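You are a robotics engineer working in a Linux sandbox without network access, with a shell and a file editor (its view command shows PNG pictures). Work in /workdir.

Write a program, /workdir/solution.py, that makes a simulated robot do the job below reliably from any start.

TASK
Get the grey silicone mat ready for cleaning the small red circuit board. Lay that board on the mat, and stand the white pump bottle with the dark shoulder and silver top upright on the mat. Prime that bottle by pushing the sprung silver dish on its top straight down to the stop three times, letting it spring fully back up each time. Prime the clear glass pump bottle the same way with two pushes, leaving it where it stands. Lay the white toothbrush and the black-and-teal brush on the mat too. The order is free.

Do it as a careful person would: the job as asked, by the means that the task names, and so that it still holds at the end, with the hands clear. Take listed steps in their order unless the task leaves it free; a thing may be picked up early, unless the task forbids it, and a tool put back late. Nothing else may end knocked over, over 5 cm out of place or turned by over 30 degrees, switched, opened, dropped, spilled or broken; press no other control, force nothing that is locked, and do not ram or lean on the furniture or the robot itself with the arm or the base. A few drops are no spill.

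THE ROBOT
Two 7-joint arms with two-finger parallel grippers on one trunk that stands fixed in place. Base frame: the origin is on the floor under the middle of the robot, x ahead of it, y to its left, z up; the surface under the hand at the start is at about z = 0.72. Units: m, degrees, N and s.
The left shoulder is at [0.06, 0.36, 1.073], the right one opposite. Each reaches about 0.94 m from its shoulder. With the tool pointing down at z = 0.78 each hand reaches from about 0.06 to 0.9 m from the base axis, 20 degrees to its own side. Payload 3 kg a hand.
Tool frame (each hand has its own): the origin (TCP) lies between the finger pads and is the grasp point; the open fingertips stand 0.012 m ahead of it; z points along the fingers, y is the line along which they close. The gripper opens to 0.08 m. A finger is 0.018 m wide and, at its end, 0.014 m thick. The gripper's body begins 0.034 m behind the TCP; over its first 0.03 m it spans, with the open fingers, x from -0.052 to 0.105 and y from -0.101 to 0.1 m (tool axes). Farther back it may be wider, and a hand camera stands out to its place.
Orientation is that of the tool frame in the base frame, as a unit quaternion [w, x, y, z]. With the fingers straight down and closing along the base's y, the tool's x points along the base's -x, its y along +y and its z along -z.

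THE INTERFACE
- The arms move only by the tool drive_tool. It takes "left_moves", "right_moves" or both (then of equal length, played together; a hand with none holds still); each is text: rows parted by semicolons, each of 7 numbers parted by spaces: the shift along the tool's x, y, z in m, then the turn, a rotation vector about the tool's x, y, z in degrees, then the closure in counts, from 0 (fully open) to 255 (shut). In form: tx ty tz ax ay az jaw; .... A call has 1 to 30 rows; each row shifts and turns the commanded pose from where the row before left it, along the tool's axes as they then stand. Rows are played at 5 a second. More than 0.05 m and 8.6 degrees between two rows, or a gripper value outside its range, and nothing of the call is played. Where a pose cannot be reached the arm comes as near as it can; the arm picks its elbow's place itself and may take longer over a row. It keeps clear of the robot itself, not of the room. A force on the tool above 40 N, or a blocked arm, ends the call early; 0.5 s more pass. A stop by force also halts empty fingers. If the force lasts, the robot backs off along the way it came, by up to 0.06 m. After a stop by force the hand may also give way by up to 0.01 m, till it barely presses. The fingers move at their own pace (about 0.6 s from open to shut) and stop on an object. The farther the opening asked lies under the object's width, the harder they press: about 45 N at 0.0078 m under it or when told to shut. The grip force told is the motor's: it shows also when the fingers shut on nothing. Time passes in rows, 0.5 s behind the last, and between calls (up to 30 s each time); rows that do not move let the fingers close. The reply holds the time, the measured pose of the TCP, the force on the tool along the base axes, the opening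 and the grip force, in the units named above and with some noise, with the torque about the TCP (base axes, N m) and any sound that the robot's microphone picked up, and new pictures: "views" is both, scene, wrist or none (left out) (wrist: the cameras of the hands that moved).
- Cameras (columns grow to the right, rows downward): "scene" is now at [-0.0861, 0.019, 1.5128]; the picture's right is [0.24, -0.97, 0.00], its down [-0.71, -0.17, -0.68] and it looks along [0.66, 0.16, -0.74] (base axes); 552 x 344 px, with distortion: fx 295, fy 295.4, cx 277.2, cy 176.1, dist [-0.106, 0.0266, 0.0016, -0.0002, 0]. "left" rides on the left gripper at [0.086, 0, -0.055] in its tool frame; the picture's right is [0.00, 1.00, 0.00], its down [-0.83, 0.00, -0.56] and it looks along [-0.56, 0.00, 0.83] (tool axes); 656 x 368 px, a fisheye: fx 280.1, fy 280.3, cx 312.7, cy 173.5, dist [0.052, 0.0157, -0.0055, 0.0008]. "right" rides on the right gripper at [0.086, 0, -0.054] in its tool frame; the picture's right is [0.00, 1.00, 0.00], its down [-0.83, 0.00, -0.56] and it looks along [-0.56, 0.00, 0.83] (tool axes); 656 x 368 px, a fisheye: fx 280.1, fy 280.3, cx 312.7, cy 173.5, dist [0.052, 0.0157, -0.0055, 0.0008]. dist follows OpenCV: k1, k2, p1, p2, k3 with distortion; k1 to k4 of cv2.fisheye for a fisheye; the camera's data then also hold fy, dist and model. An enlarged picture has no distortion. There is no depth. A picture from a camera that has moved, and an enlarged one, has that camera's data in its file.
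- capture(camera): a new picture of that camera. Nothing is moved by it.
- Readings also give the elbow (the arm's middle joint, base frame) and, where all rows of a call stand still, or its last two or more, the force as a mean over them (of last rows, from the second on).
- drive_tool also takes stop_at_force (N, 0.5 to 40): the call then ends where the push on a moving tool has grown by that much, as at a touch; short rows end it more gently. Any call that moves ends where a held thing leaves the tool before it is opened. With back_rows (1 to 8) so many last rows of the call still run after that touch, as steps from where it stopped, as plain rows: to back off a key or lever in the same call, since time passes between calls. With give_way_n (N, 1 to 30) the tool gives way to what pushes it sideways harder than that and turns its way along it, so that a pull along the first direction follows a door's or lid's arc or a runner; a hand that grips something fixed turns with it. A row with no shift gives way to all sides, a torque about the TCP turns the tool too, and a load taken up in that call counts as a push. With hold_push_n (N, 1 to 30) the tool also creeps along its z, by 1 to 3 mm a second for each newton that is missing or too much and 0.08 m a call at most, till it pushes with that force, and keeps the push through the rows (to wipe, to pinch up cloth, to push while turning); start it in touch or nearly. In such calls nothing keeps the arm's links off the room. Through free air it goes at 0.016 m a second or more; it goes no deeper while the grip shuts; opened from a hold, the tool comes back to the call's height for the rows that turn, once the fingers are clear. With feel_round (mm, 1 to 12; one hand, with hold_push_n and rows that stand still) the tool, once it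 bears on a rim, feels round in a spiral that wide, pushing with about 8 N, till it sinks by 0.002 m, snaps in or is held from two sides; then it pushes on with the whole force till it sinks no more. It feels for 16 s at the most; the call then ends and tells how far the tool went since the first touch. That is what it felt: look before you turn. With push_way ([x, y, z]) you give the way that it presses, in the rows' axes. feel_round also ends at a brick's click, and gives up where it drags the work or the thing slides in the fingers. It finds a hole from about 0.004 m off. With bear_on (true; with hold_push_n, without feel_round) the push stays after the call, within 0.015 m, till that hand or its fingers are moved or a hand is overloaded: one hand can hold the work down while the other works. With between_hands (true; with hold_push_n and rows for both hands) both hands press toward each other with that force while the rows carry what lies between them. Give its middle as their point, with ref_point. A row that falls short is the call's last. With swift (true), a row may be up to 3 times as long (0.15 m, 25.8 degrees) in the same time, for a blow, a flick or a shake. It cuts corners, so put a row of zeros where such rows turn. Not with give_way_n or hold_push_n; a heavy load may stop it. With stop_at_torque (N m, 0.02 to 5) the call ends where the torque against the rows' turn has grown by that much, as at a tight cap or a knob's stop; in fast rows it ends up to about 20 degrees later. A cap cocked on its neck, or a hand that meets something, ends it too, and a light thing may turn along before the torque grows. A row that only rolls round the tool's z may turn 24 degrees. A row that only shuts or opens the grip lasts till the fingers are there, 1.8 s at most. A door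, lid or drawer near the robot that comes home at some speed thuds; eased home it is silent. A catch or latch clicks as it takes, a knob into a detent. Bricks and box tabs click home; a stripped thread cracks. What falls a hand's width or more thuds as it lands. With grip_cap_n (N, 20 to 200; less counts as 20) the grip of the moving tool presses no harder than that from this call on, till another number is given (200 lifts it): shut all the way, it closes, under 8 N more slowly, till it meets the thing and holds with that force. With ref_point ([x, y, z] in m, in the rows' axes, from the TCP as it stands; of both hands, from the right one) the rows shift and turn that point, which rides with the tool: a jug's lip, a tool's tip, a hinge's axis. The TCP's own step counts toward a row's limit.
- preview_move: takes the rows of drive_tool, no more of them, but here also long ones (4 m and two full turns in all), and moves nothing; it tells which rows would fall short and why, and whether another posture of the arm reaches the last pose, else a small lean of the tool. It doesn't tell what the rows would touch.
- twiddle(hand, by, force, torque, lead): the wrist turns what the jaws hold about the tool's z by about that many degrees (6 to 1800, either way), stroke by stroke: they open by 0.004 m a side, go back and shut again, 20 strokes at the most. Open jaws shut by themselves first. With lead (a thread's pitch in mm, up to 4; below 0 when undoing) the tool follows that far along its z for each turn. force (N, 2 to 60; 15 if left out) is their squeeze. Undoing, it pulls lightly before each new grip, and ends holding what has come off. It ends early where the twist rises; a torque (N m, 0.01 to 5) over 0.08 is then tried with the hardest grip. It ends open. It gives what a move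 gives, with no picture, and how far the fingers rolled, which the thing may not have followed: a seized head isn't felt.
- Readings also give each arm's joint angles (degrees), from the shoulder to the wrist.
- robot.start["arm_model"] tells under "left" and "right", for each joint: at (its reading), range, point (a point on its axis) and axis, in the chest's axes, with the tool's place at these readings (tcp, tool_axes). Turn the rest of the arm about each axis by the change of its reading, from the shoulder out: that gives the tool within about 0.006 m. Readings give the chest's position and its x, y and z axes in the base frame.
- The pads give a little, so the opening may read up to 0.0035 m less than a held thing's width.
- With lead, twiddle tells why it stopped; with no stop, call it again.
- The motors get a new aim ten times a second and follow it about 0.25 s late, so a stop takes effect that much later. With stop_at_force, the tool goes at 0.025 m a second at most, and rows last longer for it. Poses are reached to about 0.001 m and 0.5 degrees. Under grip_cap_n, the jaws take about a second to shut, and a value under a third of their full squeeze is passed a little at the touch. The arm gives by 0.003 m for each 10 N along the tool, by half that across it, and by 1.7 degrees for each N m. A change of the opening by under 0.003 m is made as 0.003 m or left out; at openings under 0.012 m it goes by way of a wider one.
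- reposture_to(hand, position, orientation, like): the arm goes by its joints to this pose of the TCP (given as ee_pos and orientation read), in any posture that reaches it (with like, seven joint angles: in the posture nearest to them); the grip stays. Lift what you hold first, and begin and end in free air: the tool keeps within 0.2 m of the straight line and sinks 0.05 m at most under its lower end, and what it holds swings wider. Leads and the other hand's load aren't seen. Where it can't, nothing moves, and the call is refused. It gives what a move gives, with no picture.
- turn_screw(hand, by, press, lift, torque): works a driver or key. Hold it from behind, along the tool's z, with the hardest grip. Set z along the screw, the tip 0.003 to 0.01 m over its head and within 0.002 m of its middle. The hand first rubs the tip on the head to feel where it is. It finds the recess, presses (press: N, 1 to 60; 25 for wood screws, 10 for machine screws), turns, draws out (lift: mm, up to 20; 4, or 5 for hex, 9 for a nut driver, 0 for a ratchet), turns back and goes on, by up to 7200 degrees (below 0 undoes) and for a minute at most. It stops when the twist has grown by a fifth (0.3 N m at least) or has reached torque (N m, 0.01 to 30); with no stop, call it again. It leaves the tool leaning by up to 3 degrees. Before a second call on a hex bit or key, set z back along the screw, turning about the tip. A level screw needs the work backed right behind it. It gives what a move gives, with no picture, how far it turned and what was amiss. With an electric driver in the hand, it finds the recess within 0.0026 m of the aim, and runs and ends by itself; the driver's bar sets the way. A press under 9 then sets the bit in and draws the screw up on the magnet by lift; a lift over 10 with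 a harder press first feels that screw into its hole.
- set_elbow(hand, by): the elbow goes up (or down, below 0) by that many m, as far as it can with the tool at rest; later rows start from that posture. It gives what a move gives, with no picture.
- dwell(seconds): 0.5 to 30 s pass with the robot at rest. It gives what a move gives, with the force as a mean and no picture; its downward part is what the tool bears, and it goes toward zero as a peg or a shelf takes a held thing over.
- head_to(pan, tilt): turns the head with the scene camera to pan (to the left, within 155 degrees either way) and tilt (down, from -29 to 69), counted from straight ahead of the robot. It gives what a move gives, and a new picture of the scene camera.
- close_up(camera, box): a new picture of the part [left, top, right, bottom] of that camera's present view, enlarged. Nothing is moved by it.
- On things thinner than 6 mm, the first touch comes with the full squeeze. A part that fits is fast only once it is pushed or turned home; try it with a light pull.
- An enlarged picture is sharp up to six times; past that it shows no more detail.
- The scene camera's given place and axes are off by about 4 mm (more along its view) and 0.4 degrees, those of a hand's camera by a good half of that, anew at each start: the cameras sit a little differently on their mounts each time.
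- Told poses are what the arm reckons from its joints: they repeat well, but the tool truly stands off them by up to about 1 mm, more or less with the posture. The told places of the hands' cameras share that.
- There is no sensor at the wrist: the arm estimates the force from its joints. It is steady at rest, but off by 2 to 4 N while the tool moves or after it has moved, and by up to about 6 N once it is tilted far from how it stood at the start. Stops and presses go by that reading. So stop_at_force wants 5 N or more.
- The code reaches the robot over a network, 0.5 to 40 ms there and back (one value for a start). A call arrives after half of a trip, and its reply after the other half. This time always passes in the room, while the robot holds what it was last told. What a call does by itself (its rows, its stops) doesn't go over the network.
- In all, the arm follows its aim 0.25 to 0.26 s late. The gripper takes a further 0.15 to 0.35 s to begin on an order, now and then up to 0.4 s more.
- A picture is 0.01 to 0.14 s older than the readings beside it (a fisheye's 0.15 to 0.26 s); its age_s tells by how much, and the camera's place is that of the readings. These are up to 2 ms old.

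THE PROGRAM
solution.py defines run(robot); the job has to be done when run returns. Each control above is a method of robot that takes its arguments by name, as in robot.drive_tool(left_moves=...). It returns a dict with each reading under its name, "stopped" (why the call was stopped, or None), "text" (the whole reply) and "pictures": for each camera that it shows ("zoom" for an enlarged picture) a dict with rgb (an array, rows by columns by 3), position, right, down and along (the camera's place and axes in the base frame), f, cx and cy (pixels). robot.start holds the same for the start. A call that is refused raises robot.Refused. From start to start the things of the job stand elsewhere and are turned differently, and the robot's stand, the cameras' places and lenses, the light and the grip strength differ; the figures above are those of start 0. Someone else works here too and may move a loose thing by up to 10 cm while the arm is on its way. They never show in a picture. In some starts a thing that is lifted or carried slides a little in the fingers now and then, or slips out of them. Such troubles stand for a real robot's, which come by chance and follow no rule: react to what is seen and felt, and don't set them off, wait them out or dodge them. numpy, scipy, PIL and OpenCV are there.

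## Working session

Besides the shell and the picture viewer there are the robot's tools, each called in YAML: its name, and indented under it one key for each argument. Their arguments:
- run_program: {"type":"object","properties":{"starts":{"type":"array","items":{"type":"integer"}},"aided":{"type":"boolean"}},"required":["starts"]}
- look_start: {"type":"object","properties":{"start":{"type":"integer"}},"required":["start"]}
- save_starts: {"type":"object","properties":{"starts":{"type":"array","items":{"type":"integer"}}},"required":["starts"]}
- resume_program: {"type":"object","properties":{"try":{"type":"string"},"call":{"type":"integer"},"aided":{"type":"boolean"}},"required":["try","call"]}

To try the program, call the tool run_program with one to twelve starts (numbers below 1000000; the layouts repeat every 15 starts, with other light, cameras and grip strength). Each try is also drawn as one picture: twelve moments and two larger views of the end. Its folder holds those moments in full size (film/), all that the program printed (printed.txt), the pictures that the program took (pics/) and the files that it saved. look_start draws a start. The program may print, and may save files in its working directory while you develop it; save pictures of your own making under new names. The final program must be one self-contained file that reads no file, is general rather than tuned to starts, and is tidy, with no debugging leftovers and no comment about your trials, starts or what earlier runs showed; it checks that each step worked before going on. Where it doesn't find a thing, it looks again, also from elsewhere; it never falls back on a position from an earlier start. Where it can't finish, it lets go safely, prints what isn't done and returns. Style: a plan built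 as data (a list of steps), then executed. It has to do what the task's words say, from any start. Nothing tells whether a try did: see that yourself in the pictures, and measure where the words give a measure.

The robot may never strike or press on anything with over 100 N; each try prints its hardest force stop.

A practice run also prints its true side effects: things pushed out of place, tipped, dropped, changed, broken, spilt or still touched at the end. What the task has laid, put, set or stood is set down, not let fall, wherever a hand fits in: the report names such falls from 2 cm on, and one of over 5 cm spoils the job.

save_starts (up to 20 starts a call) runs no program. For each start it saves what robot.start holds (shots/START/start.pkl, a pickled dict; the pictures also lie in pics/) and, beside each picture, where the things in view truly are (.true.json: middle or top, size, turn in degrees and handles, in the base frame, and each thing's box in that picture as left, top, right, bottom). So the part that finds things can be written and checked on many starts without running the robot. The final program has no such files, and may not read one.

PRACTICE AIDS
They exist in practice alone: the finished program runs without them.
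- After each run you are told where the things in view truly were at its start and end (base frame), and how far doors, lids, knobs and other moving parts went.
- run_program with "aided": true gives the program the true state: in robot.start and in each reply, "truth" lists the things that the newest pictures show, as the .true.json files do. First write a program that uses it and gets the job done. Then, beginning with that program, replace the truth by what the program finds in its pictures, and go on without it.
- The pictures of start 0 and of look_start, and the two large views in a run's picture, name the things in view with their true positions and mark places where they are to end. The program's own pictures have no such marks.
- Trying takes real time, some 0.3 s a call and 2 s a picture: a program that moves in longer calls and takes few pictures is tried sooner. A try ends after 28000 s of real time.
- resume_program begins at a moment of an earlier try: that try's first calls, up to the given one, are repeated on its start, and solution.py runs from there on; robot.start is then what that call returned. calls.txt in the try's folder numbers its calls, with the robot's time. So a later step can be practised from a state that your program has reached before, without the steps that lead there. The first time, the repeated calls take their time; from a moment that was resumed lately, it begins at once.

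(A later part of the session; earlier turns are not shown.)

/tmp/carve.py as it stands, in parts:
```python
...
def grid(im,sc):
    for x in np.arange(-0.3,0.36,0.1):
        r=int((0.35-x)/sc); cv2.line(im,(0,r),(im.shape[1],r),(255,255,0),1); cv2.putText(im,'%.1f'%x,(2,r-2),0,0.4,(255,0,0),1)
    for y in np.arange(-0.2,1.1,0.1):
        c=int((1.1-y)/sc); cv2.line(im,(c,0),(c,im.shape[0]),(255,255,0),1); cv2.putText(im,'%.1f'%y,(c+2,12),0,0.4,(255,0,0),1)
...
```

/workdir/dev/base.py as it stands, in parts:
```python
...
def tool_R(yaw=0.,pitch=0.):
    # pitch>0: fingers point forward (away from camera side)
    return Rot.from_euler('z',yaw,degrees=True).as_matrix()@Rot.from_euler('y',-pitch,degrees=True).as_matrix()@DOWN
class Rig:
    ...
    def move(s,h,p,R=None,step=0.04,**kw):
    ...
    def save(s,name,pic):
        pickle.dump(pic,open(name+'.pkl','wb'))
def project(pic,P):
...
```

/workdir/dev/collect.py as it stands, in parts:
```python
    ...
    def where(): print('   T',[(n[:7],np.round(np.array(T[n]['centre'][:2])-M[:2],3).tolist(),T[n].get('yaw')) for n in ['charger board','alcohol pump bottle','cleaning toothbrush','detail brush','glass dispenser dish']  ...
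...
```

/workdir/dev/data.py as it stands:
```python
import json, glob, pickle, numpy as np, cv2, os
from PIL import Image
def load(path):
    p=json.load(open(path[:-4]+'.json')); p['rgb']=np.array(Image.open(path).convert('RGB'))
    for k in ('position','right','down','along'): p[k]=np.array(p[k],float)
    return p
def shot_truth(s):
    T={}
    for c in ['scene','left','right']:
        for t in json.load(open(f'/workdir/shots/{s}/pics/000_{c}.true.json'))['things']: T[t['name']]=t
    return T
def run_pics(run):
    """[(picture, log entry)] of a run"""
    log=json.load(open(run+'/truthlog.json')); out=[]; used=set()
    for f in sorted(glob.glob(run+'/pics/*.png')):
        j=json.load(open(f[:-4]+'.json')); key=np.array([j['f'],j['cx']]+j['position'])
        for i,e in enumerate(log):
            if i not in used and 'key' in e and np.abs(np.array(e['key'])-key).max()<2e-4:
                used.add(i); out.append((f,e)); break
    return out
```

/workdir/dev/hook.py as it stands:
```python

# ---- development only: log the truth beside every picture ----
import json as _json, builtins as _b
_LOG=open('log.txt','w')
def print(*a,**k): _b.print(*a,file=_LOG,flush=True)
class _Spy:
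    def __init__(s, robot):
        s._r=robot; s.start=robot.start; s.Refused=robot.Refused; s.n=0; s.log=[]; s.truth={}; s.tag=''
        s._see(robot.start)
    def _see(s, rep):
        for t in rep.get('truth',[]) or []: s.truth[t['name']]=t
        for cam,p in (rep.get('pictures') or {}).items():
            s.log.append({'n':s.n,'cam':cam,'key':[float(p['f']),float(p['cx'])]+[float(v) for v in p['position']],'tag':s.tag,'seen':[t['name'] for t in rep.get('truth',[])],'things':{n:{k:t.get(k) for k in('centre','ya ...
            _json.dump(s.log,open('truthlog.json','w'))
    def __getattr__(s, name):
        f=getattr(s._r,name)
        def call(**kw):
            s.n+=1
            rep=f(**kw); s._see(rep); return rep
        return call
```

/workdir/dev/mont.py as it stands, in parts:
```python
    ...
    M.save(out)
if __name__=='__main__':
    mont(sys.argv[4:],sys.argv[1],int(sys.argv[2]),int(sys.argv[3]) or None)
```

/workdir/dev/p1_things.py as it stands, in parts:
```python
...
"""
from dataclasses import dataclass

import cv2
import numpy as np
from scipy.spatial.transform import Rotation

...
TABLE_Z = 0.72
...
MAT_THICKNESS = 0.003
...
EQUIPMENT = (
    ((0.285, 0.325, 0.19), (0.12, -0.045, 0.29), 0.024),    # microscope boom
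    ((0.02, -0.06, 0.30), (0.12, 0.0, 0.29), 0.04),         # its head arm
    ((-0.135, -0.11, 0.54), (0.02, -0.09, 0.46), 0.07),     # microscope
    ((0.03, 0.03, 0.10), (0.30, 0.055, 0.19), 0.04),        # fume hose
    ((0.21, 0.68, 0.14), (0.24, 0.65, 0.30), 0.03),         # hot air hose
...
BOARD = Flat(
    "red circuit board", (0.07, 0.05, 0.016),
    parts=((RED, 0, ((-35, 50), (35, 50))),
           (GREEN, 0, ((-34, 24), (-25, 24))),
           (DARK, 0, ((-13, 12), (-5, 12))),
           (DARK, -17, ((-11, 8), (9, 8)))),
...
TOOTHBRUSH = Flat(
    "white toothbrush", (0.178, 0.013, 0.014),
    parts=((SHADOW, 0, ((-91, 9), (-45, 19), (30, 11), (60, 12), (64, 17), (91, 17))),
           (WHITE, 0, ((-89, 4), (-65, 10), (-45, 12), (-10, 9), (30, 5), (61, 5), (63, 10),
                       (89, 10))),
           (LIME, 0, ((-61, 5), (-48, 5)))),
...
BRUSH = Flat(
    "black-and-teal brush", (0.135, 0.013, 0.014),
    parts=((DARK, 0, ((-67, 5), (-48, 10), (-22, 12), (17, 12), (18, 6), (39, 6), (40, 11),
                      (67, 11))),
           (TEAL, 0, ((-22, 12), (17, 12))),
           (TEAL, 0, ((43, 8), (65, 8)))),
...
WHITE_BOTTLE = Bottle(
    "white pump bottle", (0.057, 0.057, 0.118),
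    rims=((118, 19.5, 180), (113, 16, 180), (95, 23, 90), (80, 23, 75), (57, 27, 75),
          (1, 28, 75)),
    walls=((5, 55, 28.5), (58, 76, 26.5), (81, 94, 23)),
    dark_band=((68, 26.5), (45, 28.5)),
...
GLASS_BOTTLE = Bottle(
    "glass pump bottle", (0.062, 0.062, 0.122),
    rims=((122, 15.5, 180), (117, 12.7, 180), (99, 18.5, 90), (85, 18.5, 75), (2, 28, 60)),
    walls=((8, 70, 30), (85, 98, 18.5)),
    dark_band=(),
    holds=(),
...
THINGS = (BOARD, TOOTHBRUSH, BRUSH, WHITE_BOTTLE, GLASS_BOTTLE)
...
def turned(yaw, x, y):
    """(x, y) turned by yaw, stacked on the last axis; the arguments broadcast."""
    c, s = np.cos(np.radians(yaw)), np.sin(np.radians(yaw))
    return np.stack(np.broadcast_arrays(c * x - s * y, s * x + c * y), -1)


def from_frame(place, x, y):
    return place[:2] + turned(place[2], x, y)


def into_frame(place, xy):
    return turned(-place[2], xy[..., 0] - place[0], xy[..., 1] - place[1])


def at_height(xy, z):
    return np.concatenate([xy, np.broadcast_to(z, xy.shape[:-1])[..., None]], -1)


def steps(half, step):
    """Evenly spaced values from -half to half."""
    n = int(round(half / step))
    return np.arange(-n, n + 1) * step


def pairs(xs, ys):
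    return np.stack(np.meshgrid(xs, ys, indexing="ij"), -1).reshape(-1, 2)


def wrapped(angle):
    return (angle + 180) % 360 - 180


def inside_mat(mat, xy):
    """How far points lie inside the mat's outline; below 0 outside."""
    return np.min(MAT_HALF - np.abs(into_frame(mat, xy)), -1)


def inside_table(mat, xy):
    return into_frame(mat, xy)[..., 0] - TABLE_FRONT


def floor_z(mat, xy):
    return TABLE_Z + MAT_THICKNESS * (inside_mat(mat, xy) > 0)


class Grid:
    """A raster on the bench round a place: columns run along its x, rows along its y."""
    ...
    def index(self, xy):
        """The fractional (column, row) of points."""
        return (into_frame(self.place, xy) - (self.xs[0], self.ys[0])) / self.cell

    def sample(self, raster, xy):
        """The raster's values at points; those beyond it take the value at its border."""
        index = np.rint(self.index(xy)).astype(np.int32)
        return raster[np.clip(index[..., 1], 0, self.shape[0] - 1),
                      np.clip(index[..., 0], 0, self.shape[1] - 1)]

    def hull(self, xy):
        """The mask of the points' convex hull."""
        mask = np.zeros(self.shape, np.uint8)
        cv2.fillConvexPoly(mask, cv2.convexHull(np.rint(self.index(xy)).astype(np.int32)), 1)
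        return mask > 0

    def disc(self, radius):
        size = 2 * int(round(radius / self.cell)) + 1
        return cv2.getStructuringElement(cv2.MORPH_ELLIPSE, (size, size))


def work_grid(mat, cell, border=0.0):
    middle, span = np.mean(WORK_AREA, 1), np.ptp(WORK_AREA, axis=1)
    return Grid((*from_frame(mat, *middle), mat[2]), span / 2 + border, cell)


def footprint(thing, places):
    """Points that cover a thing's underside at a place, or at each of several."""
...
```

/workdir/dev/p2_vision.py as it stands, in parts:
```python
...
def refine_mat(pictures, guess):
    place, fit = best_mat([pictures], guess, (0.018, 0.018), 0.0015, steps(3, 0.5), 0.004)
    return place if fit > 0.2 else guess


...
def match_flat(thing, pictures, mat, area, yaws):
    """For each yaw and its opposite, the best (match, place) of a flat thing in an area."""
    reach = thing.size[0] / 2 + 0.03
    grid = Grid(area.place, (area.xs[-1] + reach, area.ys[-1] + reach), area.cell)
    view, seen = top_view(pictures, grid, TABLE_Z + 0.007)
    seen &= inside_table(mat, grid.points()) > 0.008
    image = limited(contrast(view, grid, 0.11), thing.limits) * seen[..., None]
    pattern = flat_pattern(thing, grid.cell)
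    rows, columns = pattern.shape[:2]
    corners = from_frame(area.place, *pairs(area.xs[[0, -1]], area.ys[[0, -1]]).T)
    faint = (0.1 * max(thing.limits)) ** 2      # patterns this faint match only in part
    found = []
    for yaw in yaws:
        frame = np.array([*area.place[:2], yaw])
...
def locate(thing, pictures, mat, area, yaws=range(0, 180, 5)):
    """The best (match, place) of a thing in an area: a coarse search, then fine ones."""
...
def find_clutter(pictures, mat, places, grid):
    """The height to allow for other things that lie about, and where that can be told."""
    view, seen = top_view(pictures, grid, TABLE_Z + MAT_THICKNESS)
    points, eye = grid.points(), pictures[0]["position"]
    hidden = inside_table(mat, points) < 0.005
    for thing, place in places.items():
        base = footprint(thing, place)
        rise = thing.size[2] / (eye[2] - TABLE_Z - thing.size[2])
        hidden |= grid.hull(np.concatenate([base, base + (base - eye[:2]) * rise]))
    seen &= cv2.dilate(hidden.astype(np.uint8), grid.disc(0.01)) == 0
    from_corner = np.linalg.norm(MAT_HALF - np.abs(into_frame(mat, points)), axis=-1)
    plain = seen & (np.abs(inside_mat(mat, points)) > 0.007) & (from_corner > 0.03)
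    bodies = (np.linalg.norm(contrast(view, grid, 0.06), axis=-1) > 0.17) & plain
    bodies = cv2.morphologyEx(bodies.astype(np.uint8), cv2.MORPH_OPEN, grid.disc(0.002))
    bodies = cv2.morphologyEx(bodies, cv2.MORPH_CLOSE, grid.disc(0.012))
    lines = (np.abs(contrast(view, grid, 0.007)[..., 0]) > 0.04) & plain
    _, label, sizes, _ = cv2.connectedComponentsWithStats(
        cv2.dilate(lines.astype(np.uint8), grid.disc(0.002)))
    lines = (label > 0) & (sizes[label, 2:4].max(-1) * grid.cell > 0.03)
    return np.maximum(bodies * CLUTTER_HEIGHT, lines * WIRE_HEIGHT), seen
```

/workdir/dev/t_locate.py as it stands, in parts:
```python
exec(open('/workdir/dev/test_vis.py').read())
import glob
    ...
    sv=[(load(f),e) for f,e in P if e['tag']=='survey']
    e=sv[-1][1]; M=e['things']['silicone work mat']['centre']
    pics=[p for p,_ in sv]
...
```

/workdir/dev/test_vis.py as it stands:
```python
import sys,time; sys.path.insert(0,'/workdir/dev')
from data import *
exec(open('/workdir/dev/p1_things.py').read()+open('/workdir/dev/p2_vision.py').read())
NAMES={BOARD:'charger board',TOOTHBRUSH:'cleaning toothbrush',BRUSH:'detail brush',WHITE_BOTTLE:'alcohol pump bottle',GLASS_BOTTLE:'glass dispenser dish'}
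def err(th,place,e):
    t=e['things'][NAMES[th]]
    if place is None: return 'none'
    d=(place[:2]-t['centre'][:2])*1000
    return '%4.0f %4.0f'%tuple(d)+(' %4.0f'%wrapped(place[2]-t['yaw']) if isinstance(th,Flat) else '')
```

View /tmp/top.png

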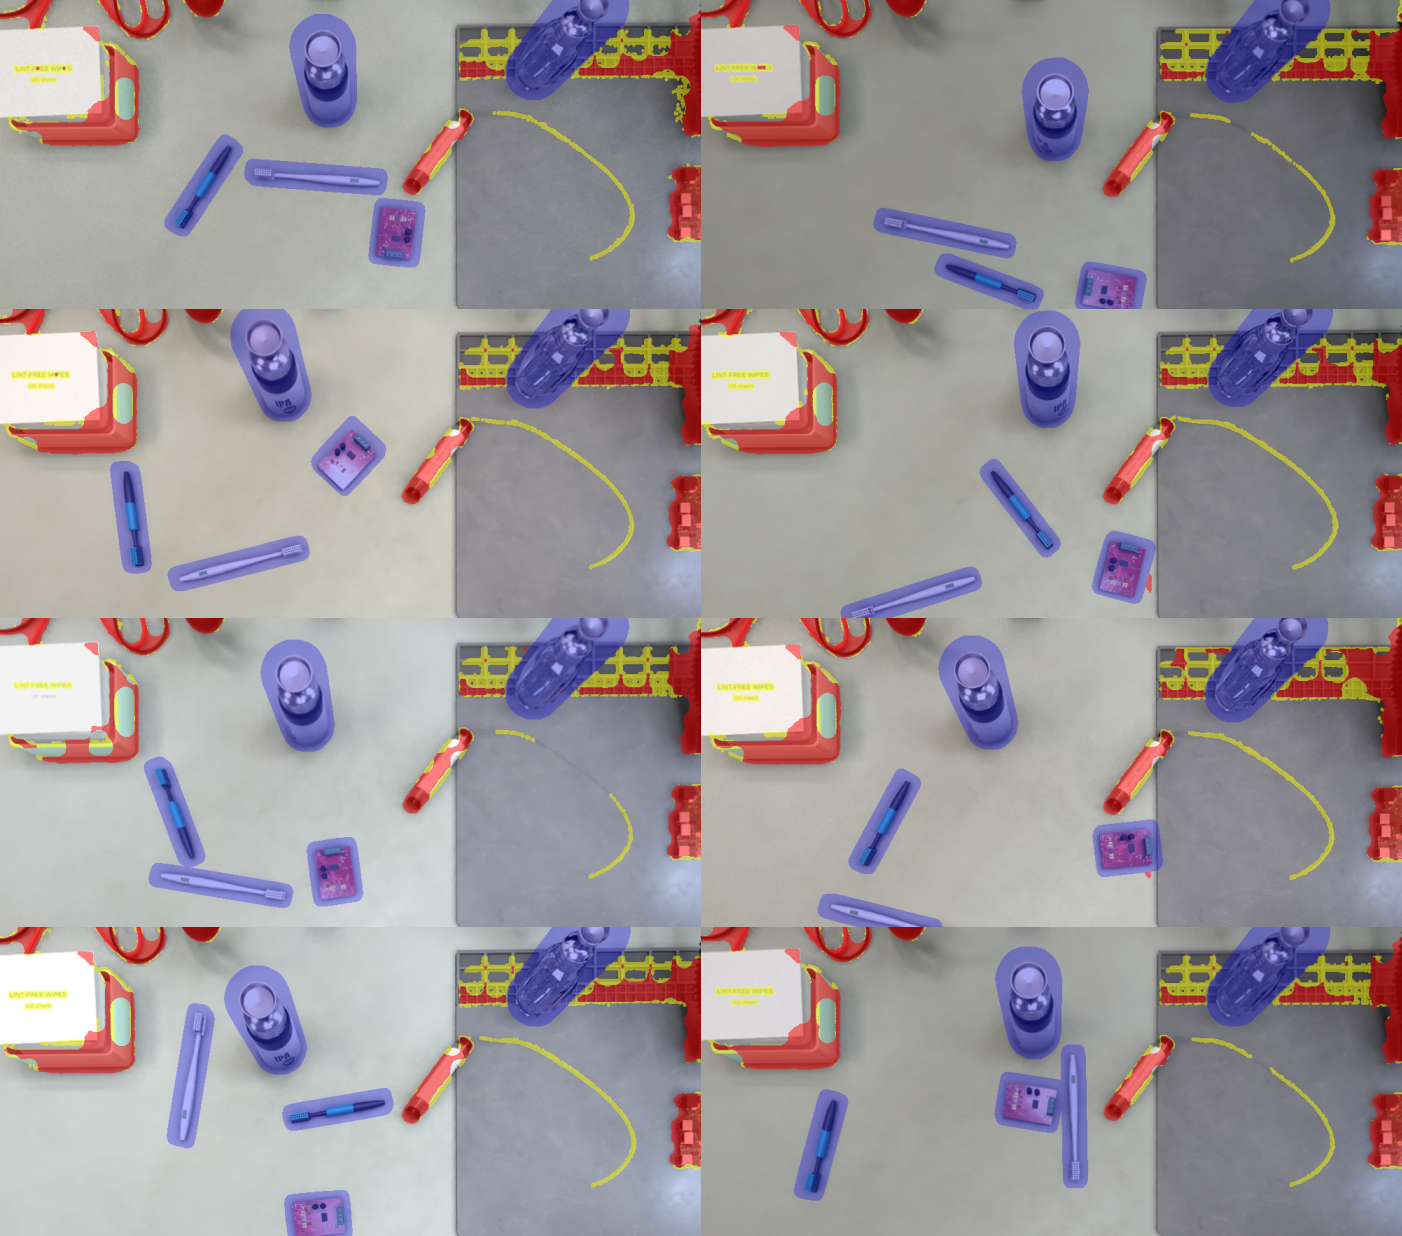

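```bash
cd /workdir && sed -i 's/(from_corner > 0.03)/(from_corner > 0.045)/; s/inside_table(mat, grid.points()) > 0.008/inside_table(mat, grid.points()) > 0.015/' dev/p2_vision.py && cat > dev/p3_room.py <<'EOF'


# ------------------------------------------------------------------ reach and room for the hand

SHOULDERS = {"left": (0.06, 0.36, 1.073), "right": (0.06, -0.36, 1.073)}
PARKING = {"right": (0.36, -0.42, 1.35, 0, 0), "left": (0.36, 0.42, 1.35, 0, 0)}
HOVER_Z = 0.92                      # the empty hand travels and looks from this height up
FULL_OPENING = 0.08
MARGINS = (0.005, 0.012, 0.022, 0.04)   # sideways gaps to keep: the first is a must
CROWDING_COSTS = (30, 8, 2, 0.5)        # what it costs to give up each of them


def tool_axes(poses):
    """The tool's axes at a pose, or at each of several, as the columns of a matrix."""
    angles = np.asarray(poses, float)[..., 3:] * (1, -1)
    return Rotation.from_euler("ZY", angles, degrees=True).as_matrix() * (-1, 1, -1)


def from_tool(poses, points):
    return poses[:, None, :3] + points @ tool_axes(poses).swapaxes(1, 2)


def bearing(hand, xy):
    """The direction from the shoulder to points."""
    return np.degrees(np.arctan2(xy[..., 1] - SHOULDERS[hand][1], xy[..., 0] - SHOULDERS[hand][0]))


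def unwound(hand, poses):
    """Poses with their yaw counted so that no way between two crosses the wrist's stop."""
    poses = np.array(poses, float)
    poses[..., 3] = bearing(hand, poses) + wrapped(poses[..., 3] - bearing(hand, poses))
    return poses


def strain(hand, poses):
    """What poses cost an arm in stretch and twist; infinite where they are out of reach."""
    along = tool_axes(poses)[..., 2]
    flange = poses[..., :3] - 0.207 * along - SHOULDERS[hand]
    depth = (flange * along).sum(-1)
    stretch = np.hypot(depth, np.linalg.norm(flange - depth[..., None] * along, axis=-1) - 0.088)
    twist = (poses[..., 3] - bearing(hand, poses)) * (1 if hand == "right" else -1)
    cost = (twist / 70) ** 2 + np.maximum(np.abs(stretch - 0.495) - 0.17, 0) / 0.02
    return np.where((np.abs(stretch - 0.495) < 0.21) & (np.abs(twist - 25) < 130), cost, np.inf)


def finger_points(opening):
    """The undersides of the fingers, in the tool frame."""
    return np.array([(x, side * (opening / 2 + out), z) for side in (-1, 1) for x in (-0.009, 0.009)
                     for out, z in ((0, 0.012), (0.014, 0.012), (0.024, 0), (0.036, -0.015))])


def hand_points(opening):
    """The undersides of the fingers, the gripper's body and the wrist, in the tool frame."""
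    body = at_height(pairs(np.linspace(-0.052, 0.105, 6), np.linspace(-0.101, 0.101, 8)), -0.03)
    wrist = at_height(turned(np.arange(0, 360, 30), 0.075, 0), -0.22)
    return np.concatenate([finger_points(opening), body, wrist])


class Bench:
    """What is known of the bench: the mat, the things' places and whatever else is there."""

    def __init__(self, mat):
        self.mat, self.places = mat, {}
        self.grid = work_grid(mat, 0.003, border=0.25)
        self.clutter = np.zeros(self.grid.shape, np.float32)
        self.fixed = (floor_z(mat, self.grid.points()) - TABLE_Z).astype(np.float32)
        balls = [(height + radius, x, y, radius) for one, other, radius in EQUIPMENT
                 for x, y, height in np.linspace(one, other, 40)]
        for top, x, y, radius in sorted(balls):
            middle = np.rint(self.grid.index(from_frame(mat, x, y))).astype(int)
            cv2.circle(self.fixed, middle.tolist(), round(radius / self.grid.cell), top, -1)

    def note_clutter(self, pictures, places):
        fine, points = work_grid(self.mat, 0.001), self.grid.points()
        heights, seen = find_clutter(pictures, self.mat, places, fine)
        seen = fine.sample(np.pad(seen[1:-1, 1:-1], 1), points)
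        self.clutter[seen] = fine.sample(heights, points)[seen]

    def is_on_mat(self, thing, place):
        return inside_mat(self.mat, footprint(thing, place)).min() > 0.004


class Relief:
    """The height of all that is on the bench, but for one thing, widened by each margin."""

    def __init__(self, bench, places, without=None):
        self.mat, self.grid = bench.mat, bench.grid
        heights = np.maximum(bench.fixed, bench.clutter)
        for thing, place in places.items():
            if thing is not without:
                covered = self.grid.hull(footprint(thing, place))
                heights[covered] = np.maximum(heights[covered], thing.size[2] + MAT_THICKNESS)
        self.levels = TABLE_Z + np.stack([cv2.dilate(heights, self.grid.disc(margin))
                                          for margin in MARGINS], -1)

    def depths(self, points):
        """How deep each set of points lies in the relief, for each margin."""
        return (self.grid.sample(self.levels, points[..., :2]) - points[..., 2:]).max(-2)

    def crowding(self, points):
        """What each set of points costs for lying near things; infinite where it would touch."""
        depths = self.depths(points)
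        cost = np.clip(depths / 0.01, 0, 1) @ CROWDING_COSTS
        return np.where(depths[..., 0] > 0.004, np.inf, cost)


def route(hand, start, goal, points, relief, clearance, over_table=False):
    """The cost and poses of the lowest way with one bend that keeps points clear of the relief."""
    along, aside, turn = np.reshape(
        np.meshgrid((0.15, 0.5, 0.85), steps(0.18, 0.03), (0, 0.5, 1)), (3, -1))
    way = goal - start
    bends = start + along[:, None] * way
    bends[:, :2] += turned(np.degrees(np.arctan2(way[1], way[0])), 0, aside)
    bends[:, 3] = start[3] + turn * way[3]
    ways = np.concatenate([np.linspace(start, bends, 14, endpoint=False, axis=1),
                           np.linspace(bends, goal, 15, axis=1)], 1)
    swept = from_tool(ways.reshape(-1, 5), points)
    lifts = np.maximum(relief.depths(swept) + clearance, 0).reshape(len(ways), -1, len(MARGINS))
    lift = maximum_filter1d(lifts[..., 1], 3)
    ways[..., 2] += lift
    hops = np.diff(ways, axis=1)
    length = np.linalg.norm(hops[..., :2], axis=-1)
    cost = (80 * (lift.max(1) - clearance).clip(0) + 3 * length.sum(1)
            + 150 * ((lifts[:, 1:, 1:] - clearance).clip(0, 0.05).mean(-1) * length).sum(1)
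            + np.abs(hops[..., 3]).max(1) / 20
            + strain(hand, ways.reshape(-1, 5)).reshape(len(ways), -1).clip(0, 300).mean(1))
    if over_table:
        cost += 300 * (0.03 - inside_table(relief.mat, ways[..., :2]).min(1)).clip(0)
    return cost.min(), ways[cost.argmin()]
EOF
cat > dev/p4_plan.py <<'EOF'


# ------------------------------------------------------------------ the plan

PUSHES = {GLASS_BOTTLE: 2, WHITE_BOTTLE: 3}
TO_MAT = (BOARD, TOOTHBRUSH, BRUSH, WHITE_BOTTLE)

FINGER_GAP = 0.002          # between the fingertips and the bench while they hold a flat thing
CAP_HEIGHT = 0.093          # where a bottle is held
CARRY_CLEARANCE = 0.015
RELEASE_PLAY = 0.014        # how much wider than a thing the jaws open to let go of it


@dataclass(frozen=True)
class Grip:
    """A way to hold a thing: which hand, where along it, the tool's yaw against it, its tilt."""
    hand: str
    along: float
    turn: float
    tilt: float
    width: float

    @property
    def opening(self):
        return min(self.width + 0.026, FULL_OPENING)

    def poses(self, thing, places, mat):
        """The tool's pose for the thing at a place, or at each of several."""
        tips = 0.012 * np.cos(np.radians(self.tilt)) + 0.009 * np.sin(np.radians(self.tilt))
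        height = CAP_HEIGHT if isinstance(thing, Bottle) else tips + FINGER_GAP
        xy = places[..., :2] + turned(places[..., 2], self.along, 0)
        rest = np.broadcast_arrays(floor_z(mat, places[..., :2]) + height,
                                   places[..., 2] + self.turn, self.tilt)
        return unwound(self.hand, np.concatenate([xy, np.stack(rest, -1)], -1))


@dataclass(frozen=True, eq=False)
class Put:
    """Pick a thing up where it is and set it down at the goal."""
    thing: object
    place: np.ndarray
    goal: np.ndarray
    grip: Grip

    def __str__(self):
        return "put the %s at (%.2f, %.2f) with the %s hand" % (
            self.thing.name, *self.goal[:2], self.grip.hand)


@dataclass(frozen=True, eq=False)
class Prime:
    """Push a bottle's dish to its stop so many times with the shut fingertips."""
    thing: Bottle
    place: np.ndarray
    pushes: int
    hand: str
    yaw: float
    tilt: float

    def __str__(self):
        return "push the dish of the %s %d time(s) with the %s hand" % (
            self.thing.name, self.pushes, self.hand)


def dish_pose(thing, place, mat, yaw, tilt):
    """The pose in which the shut fingertips just touch the middle of a bottle's dish."""
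    tip = (0.009 if tilt else 0.0, 0, 0.012)
    dish = at_height(place[:2], floor_z(mat, place[:2]) + thing.size[2])
    return np.array([*(dish - tool_axes((0, 0, 0, yaw, tilt)) @ tip), yaw, tilt])


def carry_route(put, relief):
    """The cost and poses of the way from the step's place to its goal."""
    start, goal = (put.grip.poses(put.thing, place, relief.mat) for place in (put.place, put.goal))
    load = at_height(footprint(put.thing, put.place), floor_z(relief.mat, put.place[:2]))
    points = np.concatenate([hand_points(put.grip.width), (load - start[:3]) @ tool_axes(start)])
    return route(put.grip.hand, start, goal, points, relief, CARRY_CLEARANCE, over_table=True)


class Planner:
    """Builds the list of steps that is left to do."""

    def __init__(self, bench, failures):
        self.bench, self.mat, self.failures = bench, bench.mat, failures

    def effort(self, hand, poses):
        """The strain of poses, and more for those near one that has failed before."""
        cost = strain(hand, poses)
        for failed_hand, pose in self.failures:
            near = ((np.linalg.norm(poses[..., :2] - pose[:2], axis=-1) < 0.03)
                    & (np.abs(poses[..., 3] - pose[3]) < 20))
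            cost = cost + 15 * near * (failed_hand == hand)
        return cost

    def grips(self, thing, place, relief):
        """The best few (cost, grip) for each hand and tilt."""
        is_round = isinstance(thing, Bottle)
        for hand, tilt in product(SHOULDERS, (0, 10, 20) if is_round else (0, 14)):
            options = []
            for (along, turn, width, cost), more in product(
                    thing.holds, range(0, 360, 15 if is_round else 180)):
                grip = Grip(hand, along, turn + more, tilt, width)
                pose = grip.poses(thing, place[None], self.mat)
                cost += (self.effort(hand, pose) + tilt / (5 if is_round else 2)
                         + relief.crowding(from_tool(pose, hand_points(grip.opening))))[0]
                if cost < np.inf:
                    options.append((cost, grip))
            yield from sorted(options, key=lambda option: option[0])[:2 if is_round else 4]

    def goals(self, thing, relief, on_mat):
        """Free places for a thing and their costs, on the mat or else as near to it as can be."""
        ys = np.arange(0.06, 0.33, 0.0125) if on_mat else np.arange(0.38, 0.7, 0.025)
        spots = from_frame(self.mat, *pairs(np.arange(-0.175, 0.11, 0.0125), ys).T)
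        places = np.concatenate([at_height(spots, self.mat[2] + yaw) for yaw in range(0, 360, 15)])
        covered = footprint(thing, places)
        inside = inside_mat(self.mat, covered)
        if on_mat:
            room, cost = inside.min(1), 8 * into_frame(self.mat, places)[:, 1]
        else:
            room = np.minimum(-inside.max(1), inside_table(self.mat, covered).min(1) - 0.02)
            cost = 20 + 60 * np.linalg.norm(into_frame(self.mat, places) - (-0.1, 0.35), axis=1)
        cost += 300 * (0.03 - room).clip(0)
        cost += relief.crowding(at_height(covered, floor_z(self.mat, places[:, :2])[:, None]))
        free = (room > 0.014) & (cost < np.inf)
        return places[free], cost[free]

    def puts(self, thing, places, on_mat):
        """Up to three different (cost, Put) for a thing, with the things at these places."""
        place, relief = places[thing], Relief(self.bench, places, thing)
        goals, goal_costs = self.goals(thing, relief, on_mat)
        options = []
        for grip_cost, grip in self.grips(thing, place, relief) if len(goals) else ():
            poses = grip.poses(thing, goals, self.mat)
            turn = np.abs(poses[:, 3] - grip.poses(thing, place, self.mat)[3])
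            cost = grip_cost + goal_costs + self.effort(grip.hand, poses) + turn / 90
            best = np.argsort(cost)[:600]
            cost = cost[best] + relief.crowding(
                from_tool(poses[best], hand_points(grip.width + RELEASE_PLAY)))
            options += [(c, goal, grip) for c, goal in zip(cost, goals[best]) if c < np.inf]
        chosen = []
        for cost, goal, grip in sorted(options, key=lambda option: option[0]):
            if all(np.hypot(*(goal - put.goal)[:2]) > 0.045 for _, put in chosen):
                put = Put(thing, place, goal, grip)
                chosen.append((cost + carry_route(put, relief)[0], put))
                if len(chosen) == 3:
                    break
        return chosen

    def moves(self):
        """The Puts that bring most things onto the mat, by a best-first search over their order.

        A thing that no hand can take to the mat at once is first put near it, for the other hand.
        """
        def waiting(places):
            return [thing for thing in TO_MAT
                    if thing in places and not self.bench.is_on_mat(thing, places[thing])]

        frontier, closed = [(0.0, [], self.bench.places)], []
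        while frontier and len(closed) < 25:
            frontier.sort(key=lambda state: state[0] + 16 * len(waiting(state[2])))
            spent, puts, places = frontier.pop(0)
            if not waiting(places):
                return puts
            closed.append((spent, puts, places))
            for thing in waiting(places):
                options = self.puts(thing, places, on_mat=True)
                if not options and all(put.thing is not thing for put in puts):
                    options = self.puts(thing, places, on_mat=False)
                frontier += [(spent + cost, puts + [put], {**places, thing: put.goal})
                             for cost, put in options]
        return min(closed + frontier, key=lambda state: (len(waiting(state[2])), state[0]))[1]

    def prime(self, thing, places, pushes):
        """The Prime for a bottle, as a list that is empty if there is nothing to be done."""
        if thing not in places or not pushes:
            return []
        relief, options = Relief(self.bench, places, thing), []
        for hand, yaw, tilt in product(SHOULDERS, range(-120, 121, 8), (0, 10, 20, 30)):
            pose = dish_pose(thing, places[thing], self.mat, yaw, tilt)[None]
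            cost = (self.effort(hand, pose) + tilt / 5
                    + relief.crowding(from_tool(pose - (0, 0, 0.015, 0, 0), hand_points(0))))[0]
            options.append((cost, Prime(thing, places[thing], pushes, hand, yaw, tilt)))
        cost, step = min(options, key=lambda option: option[0])
        return [step] if cost < np.inf else []

    def plan(self, pushes_left):
        puts = self.moves()
        final = {**self.bench.places, **{put.thing: put.goal for put in puts}}
        return (self.prime(GLASS_BOTTLE, self.bench.places, pushes_left[GLASS_BOTTLE]) + puts
                + self.prime(WHITE_BOTTLE, final, pushes_left[WHITE_BOTTLE]))
EOF
python3 - <<'EOF'
p=open('/workdir/dev/p1_things.py').read()
p=p.replace("from dataclasses import dataclass\n","from dataclasses import dataclass, replace\nfrom itertools import product\n").replace("from scipy.spatial","from scipy.ndimage import maximum_filter1d\nfrom scipy.spatial")
open('/workdir/dev/p1_things.py','w').write(p)
EOF
cat > dev/t_plan.py <<'EOF'
exec(open('/workdir/dev/test_vis.py').read())
exec(open('/workdir/dev/p3_room.py').read()+open('/workdir/dev/p4_plan.py').read())
import glob,pickle,os
def ref_clutter():
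    if os.path.exists('/tmp/clutter.npy'): return np.load('/tmp/clutter.npy')
    P=run_pics('/workdir/runs/005_start13')
    sv=[(load(f),e) for f,e in P if e['tag']=='survey']
    e=sv[-1][1]; M=e['things']['silicone work mat']['centre']
    pics=[p for p,_ in sv][1:]
    mat=refine_mat(pics,np.array([M[0],M[1],0.]))
    places={th:locate(th,pics,mat,Grid((*e['things'][NAMES[th]]['centre'][:2],0),(0.02,0.02),0.003))[1] for th in THINGS}
    b=Bench(mat); b.note_clutter(pics,places); np.save('/tmp/clutter.npy',b.clutter); return b.clutter
CL=ref_clutter()
def bench_of(s):
    T=shot_truth(s); b=Bench(np.array([*T['silicone work mat']['centre'][:2],0.])); b.clutter=CL.copy()
    b.places={th:np.array([*T[n]['centre'][:2],(T[n].get('yaw') or 0) if isinstance(th,Flat) else 0]) for th,n in NAMES.items()}
    return b
def draw(b,plan):
    g=work_grid(b.mat,0.0015,0.04); h=b.grid.sample(np.maximum(b.fixed,b.clutter),g.points())
    im=np.repeat((230-np.sqrt(h)*330).clip(0,255)[...,None],3,-1).astype(np.uint8)
    col={BOARD:(220,0,0),TOOTHBRUSH:(0,160,0),BRUSH:(0,120,220),WHITE_BOTTLE:(200,0,200),GLASS_BOTTLE:(200,150,0)}
    def poly(xy,c,fill=False):
        q=cv2.convexHull(np.rint(g.index(xy)).astype(np.int32))
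        cv2.fillConvexPoly(im,q,c) if fill else cv2.polylines(im,[q],True,c,1)
    places=dict(b.places)
    for th,p in places.items(): poly(footprint(th,p),col[th],True)
    txt=[]
    for st in plan:
        if isinstance(st,Put):
            c=col[st.thing]; rel=Relief(b,places,st.thing); cost,way=carry_route(st,rel)
            poly(footprint(st.thing,st.goal),c,True)
            cv2.polylines(im,[np.rint(g.index(way[:,:2])).astype(np.int32)],False,c,1)
            for pl,op in((st.place,st.grip.opening),(st.goal,st.grip.width+RELEASE_PLAY)):
                pose=st.grip.poses(st.thing,pl[None],b.mat); f=from_tool(pose,finger_points(op))[0]
                poly(f[:8,:2],c); poly(f[8:,:2],c)
                cam=from_tool(pose,np.array([[0.086,0,-0.055]]))[0,0]; cv2.circle(im,np.rint(g.index(cam[:2])).astype(int).tolist(),3,c,1)
            p0=st.grip.poses(st.thing,st.place,b.mat); p1=st.grip.poses(st.thing,st.goal,b.mat)
            d0=rel.depths(from_tool(p0[None],hand_points(st.grip.opening)))[0]
            txt.append('%s:%s t%d a%d y%d>%d lift%d c%d'%(st.thing.name.split()[-1][:5],st.grip.hand[0],st.grip.tilt,st.grip.along*1000,p0[3],p1[3],(way[:,2].max()-p0[2])*1000,(d0>0.004).sum()))
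            places[st.thing]=st.goal
        else: txt.append('P%s t%d y%d'%(st.hand[0],st.tilt,st.yaw))
    return np.rot90(im[::-1],1).copy(),' | '.join(txt)
if __name__=='__main__':
    out=[]
    for s in (map(int,sys.argv[1:]) if sys.argv[1:] else range(15)):
        b=bench_of(s); t=time.time(); plan=Planner(b,[]).plan(PUSHES); t=time.time()-t
        im,txt=draw(b,plan); print(s,'%.1fs'%t,txt,flush=True); cv2.putText(im,str(s),(5,25),0,0.8,(0,0,0),2); out.append(im[:,80:])
    while len(out)%3: out.append(out[0]*0)
    Image.fromarray(np.concatenate([np.concatenate(out[i:i+3],1) for i in range(0,len(out),3)],0)).save('/tmp/plan.png')
EOF
python3 dev/t_plan.py
```

```text
0 11.9s Pr t10 y-24 | tooth:l t0 a-12 y76>0 lift34 c0 | bottl:l t10 a0 y-29>-45 lift34 c0 | brush:l t0 a-34 y-51>0 lift34 c2 | board:l t0 a21 y-95>-89 lift32 c1 | Pr t0 y8
1 3.7s Pr t0 y-24 | board:l t0 a0 y-8>-14 lift18 c0 | bottl:l t0 a0 y-30>-30 lift43 c0 | tooth:r t0 a-12 y85>90 lift32 c0 | brush:l t0 a-4 y-33>0 lift18 c1 | Pr t0 y24
2 16.4s Pr t0 y-24 | bottl:r t0 a0 y29>29 lift43 c0 | board:l t0 a12 y-13>-89 lift18 c0 | brush:l t0 a7 y37>-60 lift18 c0 | tooth:r t0 a-12 y107>89 lift92 c0 | Pr t0 y8
3 7.0s Pr t0 y-24 | board:l t0 a0 y-33>-45 lift18 c0 | bottl:r t0 a0 y30>30 lift18 c0 | tooth:l t0 a-26 y72>-90 lift34 c1 | brush:l t0 a-34 y-21>-14 lift18 c1 | Pr t0 y8
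4 5.1s Pr t0 y-24 | board:r t0 a0 y6>0 lift18 c1 | brush:l t0 a-4 y19>0 lift18 c0 | tooth:r t0 a-12 y80>89 lift32 c0 | bottl:l t10 a0 y0>-15 lift32 c0 | Pr t0 y16
5 15.7s Pr t0 y-24 | tooth:r t0 a-12 y75>15 lift18 c0 | board:l t0 a0 y5>-74 lift18 c0 | bottl:r t10 a0 y29>-14 lift34 c0 | brush:l t0 a-4 y-29>0 lift66 c3 | Pr t0 y-8
6 10.6s Pr t30 y-8 | board:l t0 a0 y-85>-60 lift18 c0 | bottl:l t10 a0 y0>-14 lift32 c0 | brush:l t0 a-4 y-80>-90 lift32 c0 | Pr t0 y24
7 6.3s Pr t0 y-24 | board:r t0 a0 y47>45 lift18 c0 | brush:l t0 a-4 y-58>0 lift18 c0 | bottl:l t10 a0 y0>-29 lift43 c0 | tooth:l t14 a22 y4>-89 lift32 c2 | Pr t0 y16
8 9.6s Pr t0 y-24 | brush:l t0 a-4 y-15>-15 lift32 c1 | bottl:l t0 a0 y-29>-29 lift43 c0 | board:r t0 a0 y80>29 lift32 c1 | tooth:r t0 a-42 y1>-90 lift32 c2 | Pr t0 y16
9 12.3s Pr t0 y-24 | brush:l t0 a-4 y-80>-89 lift18 c0 | board:l t0 a0 y-93>-90 lift18 c1 | tooth:r t0 a-12 y116>44 lift43 c1 | bottl:r t0 a0 y15>14 lift43 c0 | Pl t0 y-64
10 8.8s Pr t0 y-24 | board:r t0 a0 y50>45 lift18 c0 | tooth:l t0 a-12 y-18>-90 lift20 c0 | bottl:l t0 a0 y15>-15 lift18 c0 | Pr t0 y24
11 9.0s Pr t0 y-24 | board:l t0 a0 y-10>-14 lift18 c0 | bottl:l t0 a0 y15>-15 lift18 c0 | tooth:l t0 a-12 y-88>-90 lift20 c0 | Pr t0 y24
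12 5.9s Pr t0 y-24 | board:l t0 a0 y-101>-90 lift18 c0 | bottl:l t0 a0 y-45>-44 lift18 c0 | tooth:l t0 a22 y-101>0 lift18 c2 | brush:l t0 a-34 y-110>-90 lift34 c0 | Pl t0 y-56
13 4.0s Pr t0 y-24 | tooth:l t0 a-12 y-76>-59 lift18 c0 | brush:l t0 a-4 y7>-30 lift18 c0 | bottl:l t0 a0 y15>0 lift34 c1 | board:r t0 a12 y-44>-90 lift32 c1 | Pr t0 y24
14 13.7s Pr t0 y-24 | board:r t0 a0 y54>45 lift18 c2 | bottl:l t0 a0 y-30>-29 lift18 c0 | brush:r t0 a-34 y10>0 lift43 c1 | tooth:r t0 a4 y78>90 lift136 c0 | Pr t0 y24
```

View /tmp/plan.png

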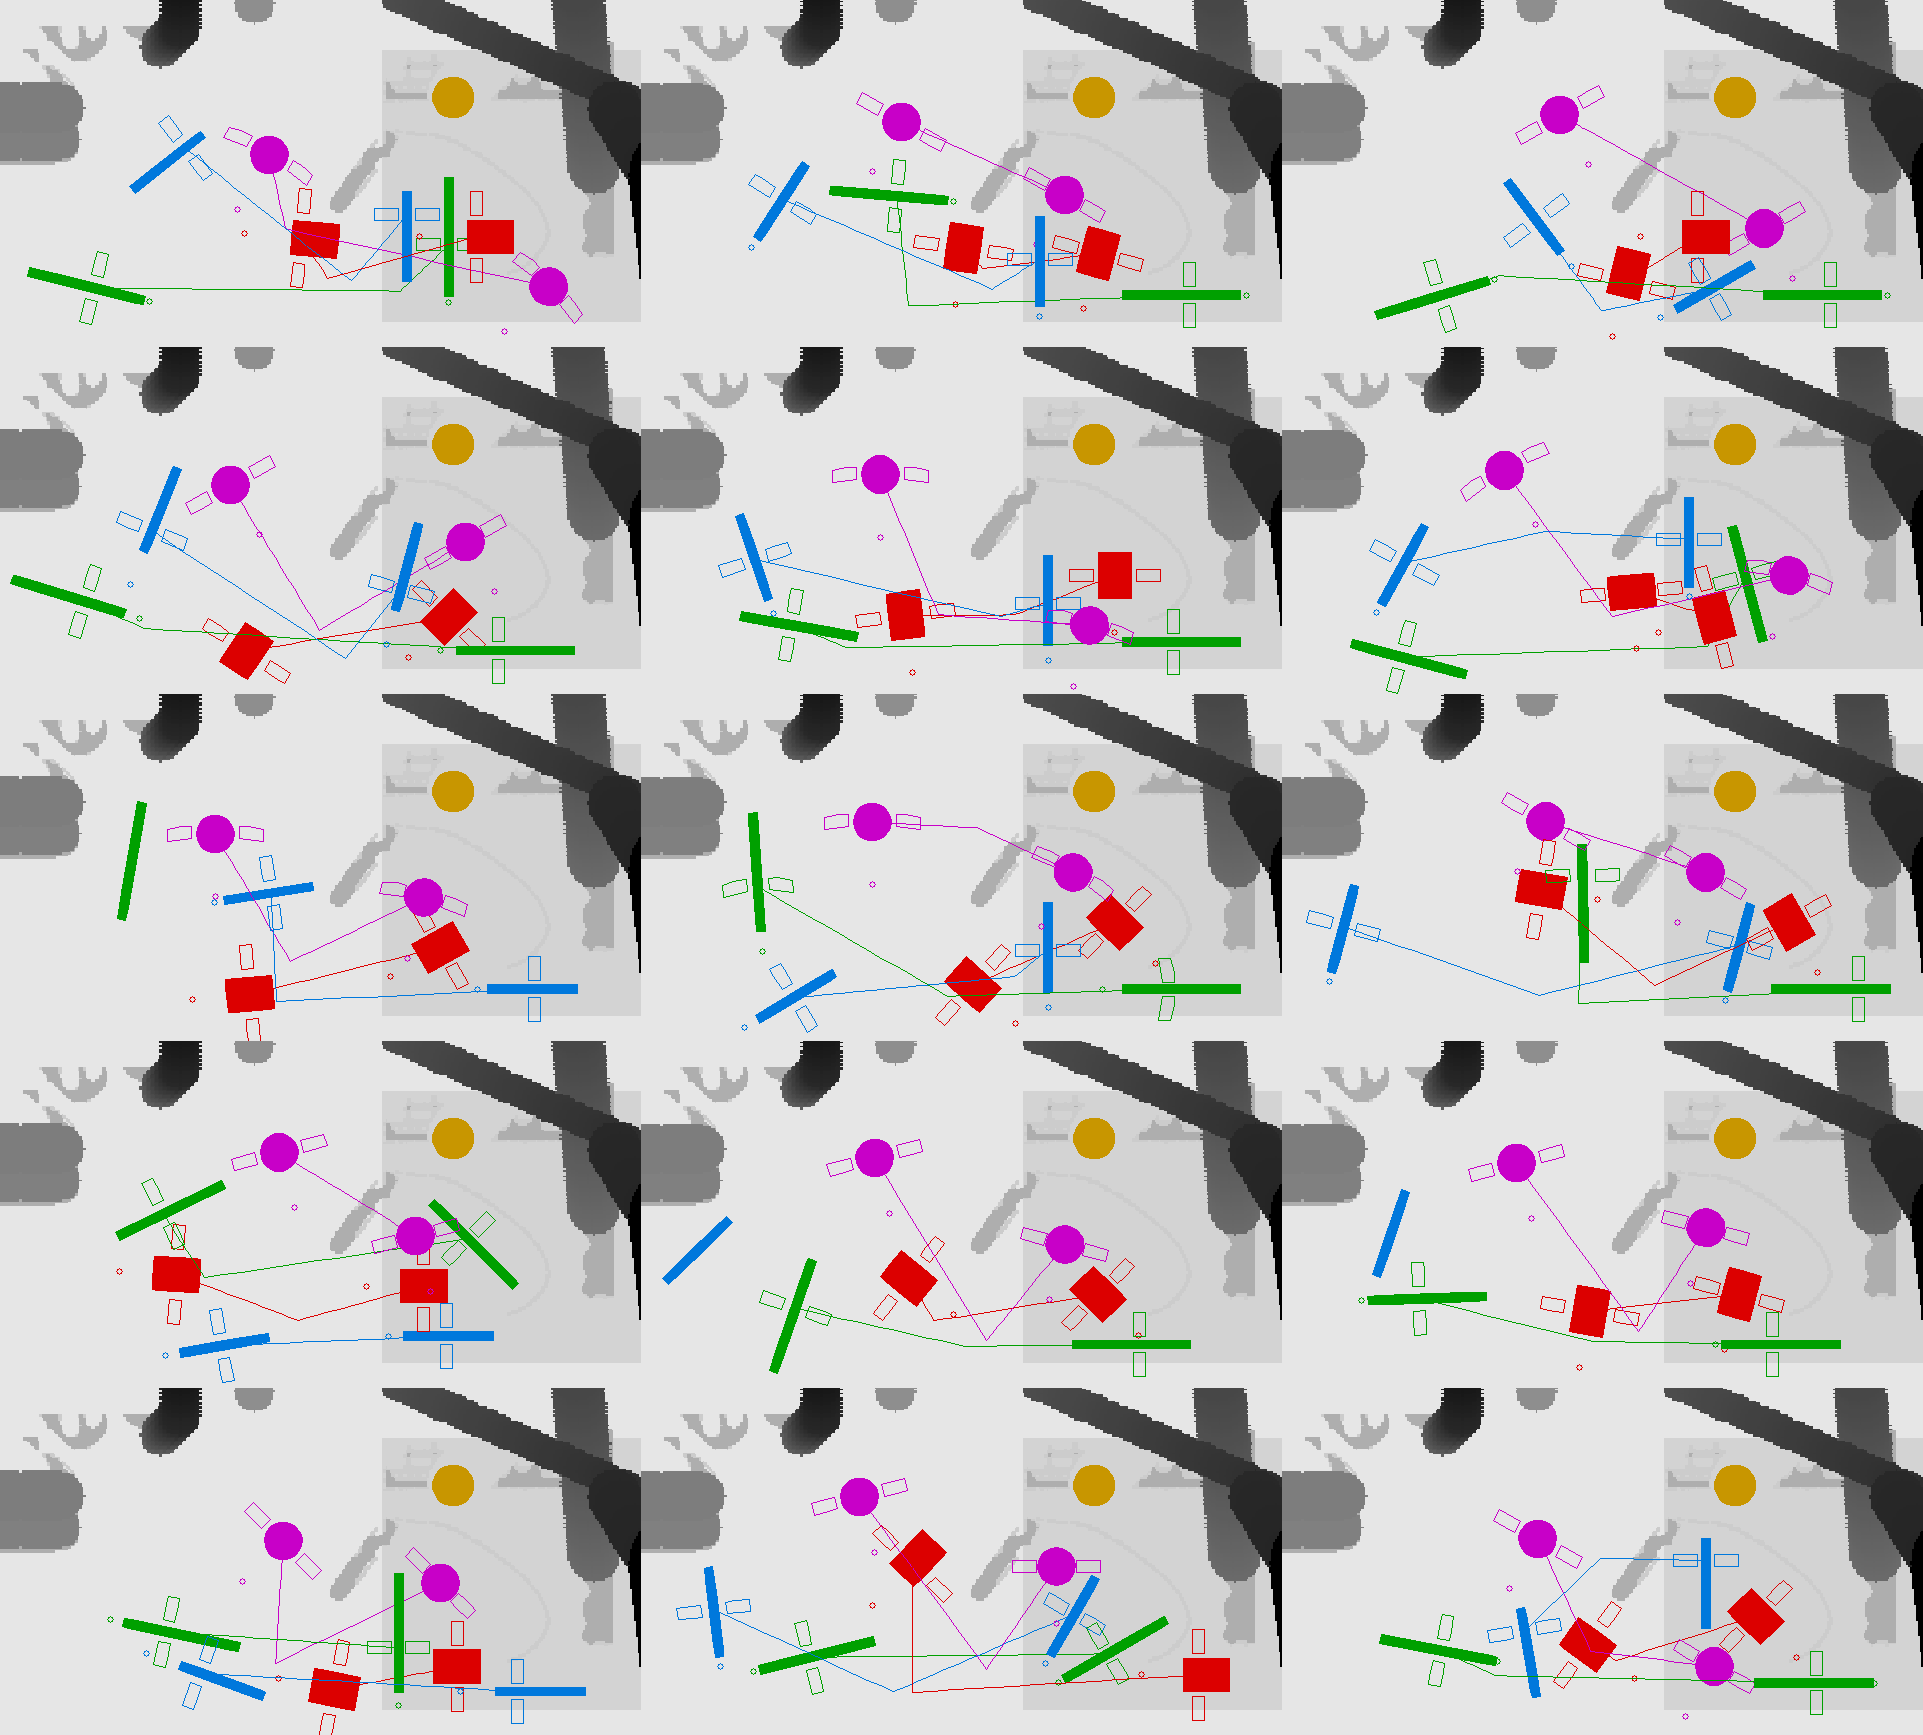

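```bash
cd /workdir && ls runs/002_start0/pics runs/002_start0/film runs/003_start0/film runs/004_start9/pics | head -120
```

```text
runs/002_start0/film:
00_0s.png
01_0s.png
02_5s.png
03_5s.png
04_12s.png
05_12s.png
06_18s.png
07_18s.png
08_19s.png
09_19s.png
10_19s.png
11_19s.png

runs/002_start0/pics:
000_left.json
000_left.png
000_right.json
000_right.png
000_scene.json
000_scene.png
001_left.json
001_left.png
002_zoom.json
002_zoom.png
003_zoom.json
003_zoom.png
004_zoom.json
004_zoom.png
005_zoom.json
005_zoom.png
006_zoom.json
006_zoom.png
007_zoom.json
007_zoom.png
011_right.json
011_right.png
012_right.json
012_right.png
013_zoom.json
013_zoom.png
014_right.json
014_right.png
015_zoom.json
015_zoom.png
016_right.json
016_right.png
016_scene.json
016_scene.png
017_right.json
017_right.png
018_left.json
018_left.png
019_left.json
019_left.png
020_zoom.json
020_zoom.png
021_left.json
021_left.png
022_left.json
022_left.png
023_zoom.json
023_zoom.png
024_left.json
024_left.png
026_left.json
026_left.png
027_zoom.json
027_zoom.png
028_left.json
028_left.png
029_left.json
029_left.png
030_zoom.json
030_zoom.png
031_left.json
031_left.png
033_left.json
033_left.png
033_scene.json
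033_scene.png

runs/003_start0/film:
00_0s.png
01_11s.png
02_28s.png
03_38s.png
04_56s.png
05_73s.png
06_88s.png
07_103s.png
08_121s.png
09_137s.png
10_154s.png
11_170s.png

runs/004_start9/pics:
000_left.json
000_left.png
000_right.json
000_right.png
000_scene.json
000_scene.png
004_scene.json
004_scene.png
005_zoom.json
005_zoom.png
006_zoom.json
006_zoom.png
007_right.json
007_right.png
008_zoom.json
008_zoom.png
009_zoom.json
009_zoom.png
010_zoom.json
010_zoom.png
014_left.json
014_left.png
015_zoom.json
```

```bash
cd /workdir && cat > dev/hand_look.py <<'EOF'
def run(robot):
    robot=_Spy(robot); g=Rig(robot)
    g.move('right',[0.36,-0.42,1.35],tool_R(0,0),views='none')
    g.move('left',[0.5,0.1,1.38],tool_R(0,0),views='none')
    pic=robot.head_to(pan=8.0,tilt=8.0)['pictures']['scene']
    def shot(tag):
        p,R=g.pose('left'); u,v=project(pic,p-R[:,2]*0.1)
        z=robot.close_up(camera='scene',box=[int(u-150),int(v-93),int(u+150),int(v+93)])['pictures']['zoom']
        pickle.dump((z,p,R),open(tag+'.pkl','wb'))
    shot('a')
    g.grip('left',150); shot('b')
    g.move('left',[0.5,0.1,1.38],tool_R(-82,0),views='none'); shot('c')
    g.move('left',[0.5,0.1,1.38],tool_R(-150,0),views='none'); shot('d')
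    g.move('left',[0.40,0.1,1.40],tool_R(-150,60),views='none'); shot('e')
EOF
cat dev/base.py dev/hook.py dev/hand_look.py > solution.py
```

```text
(no output)
```

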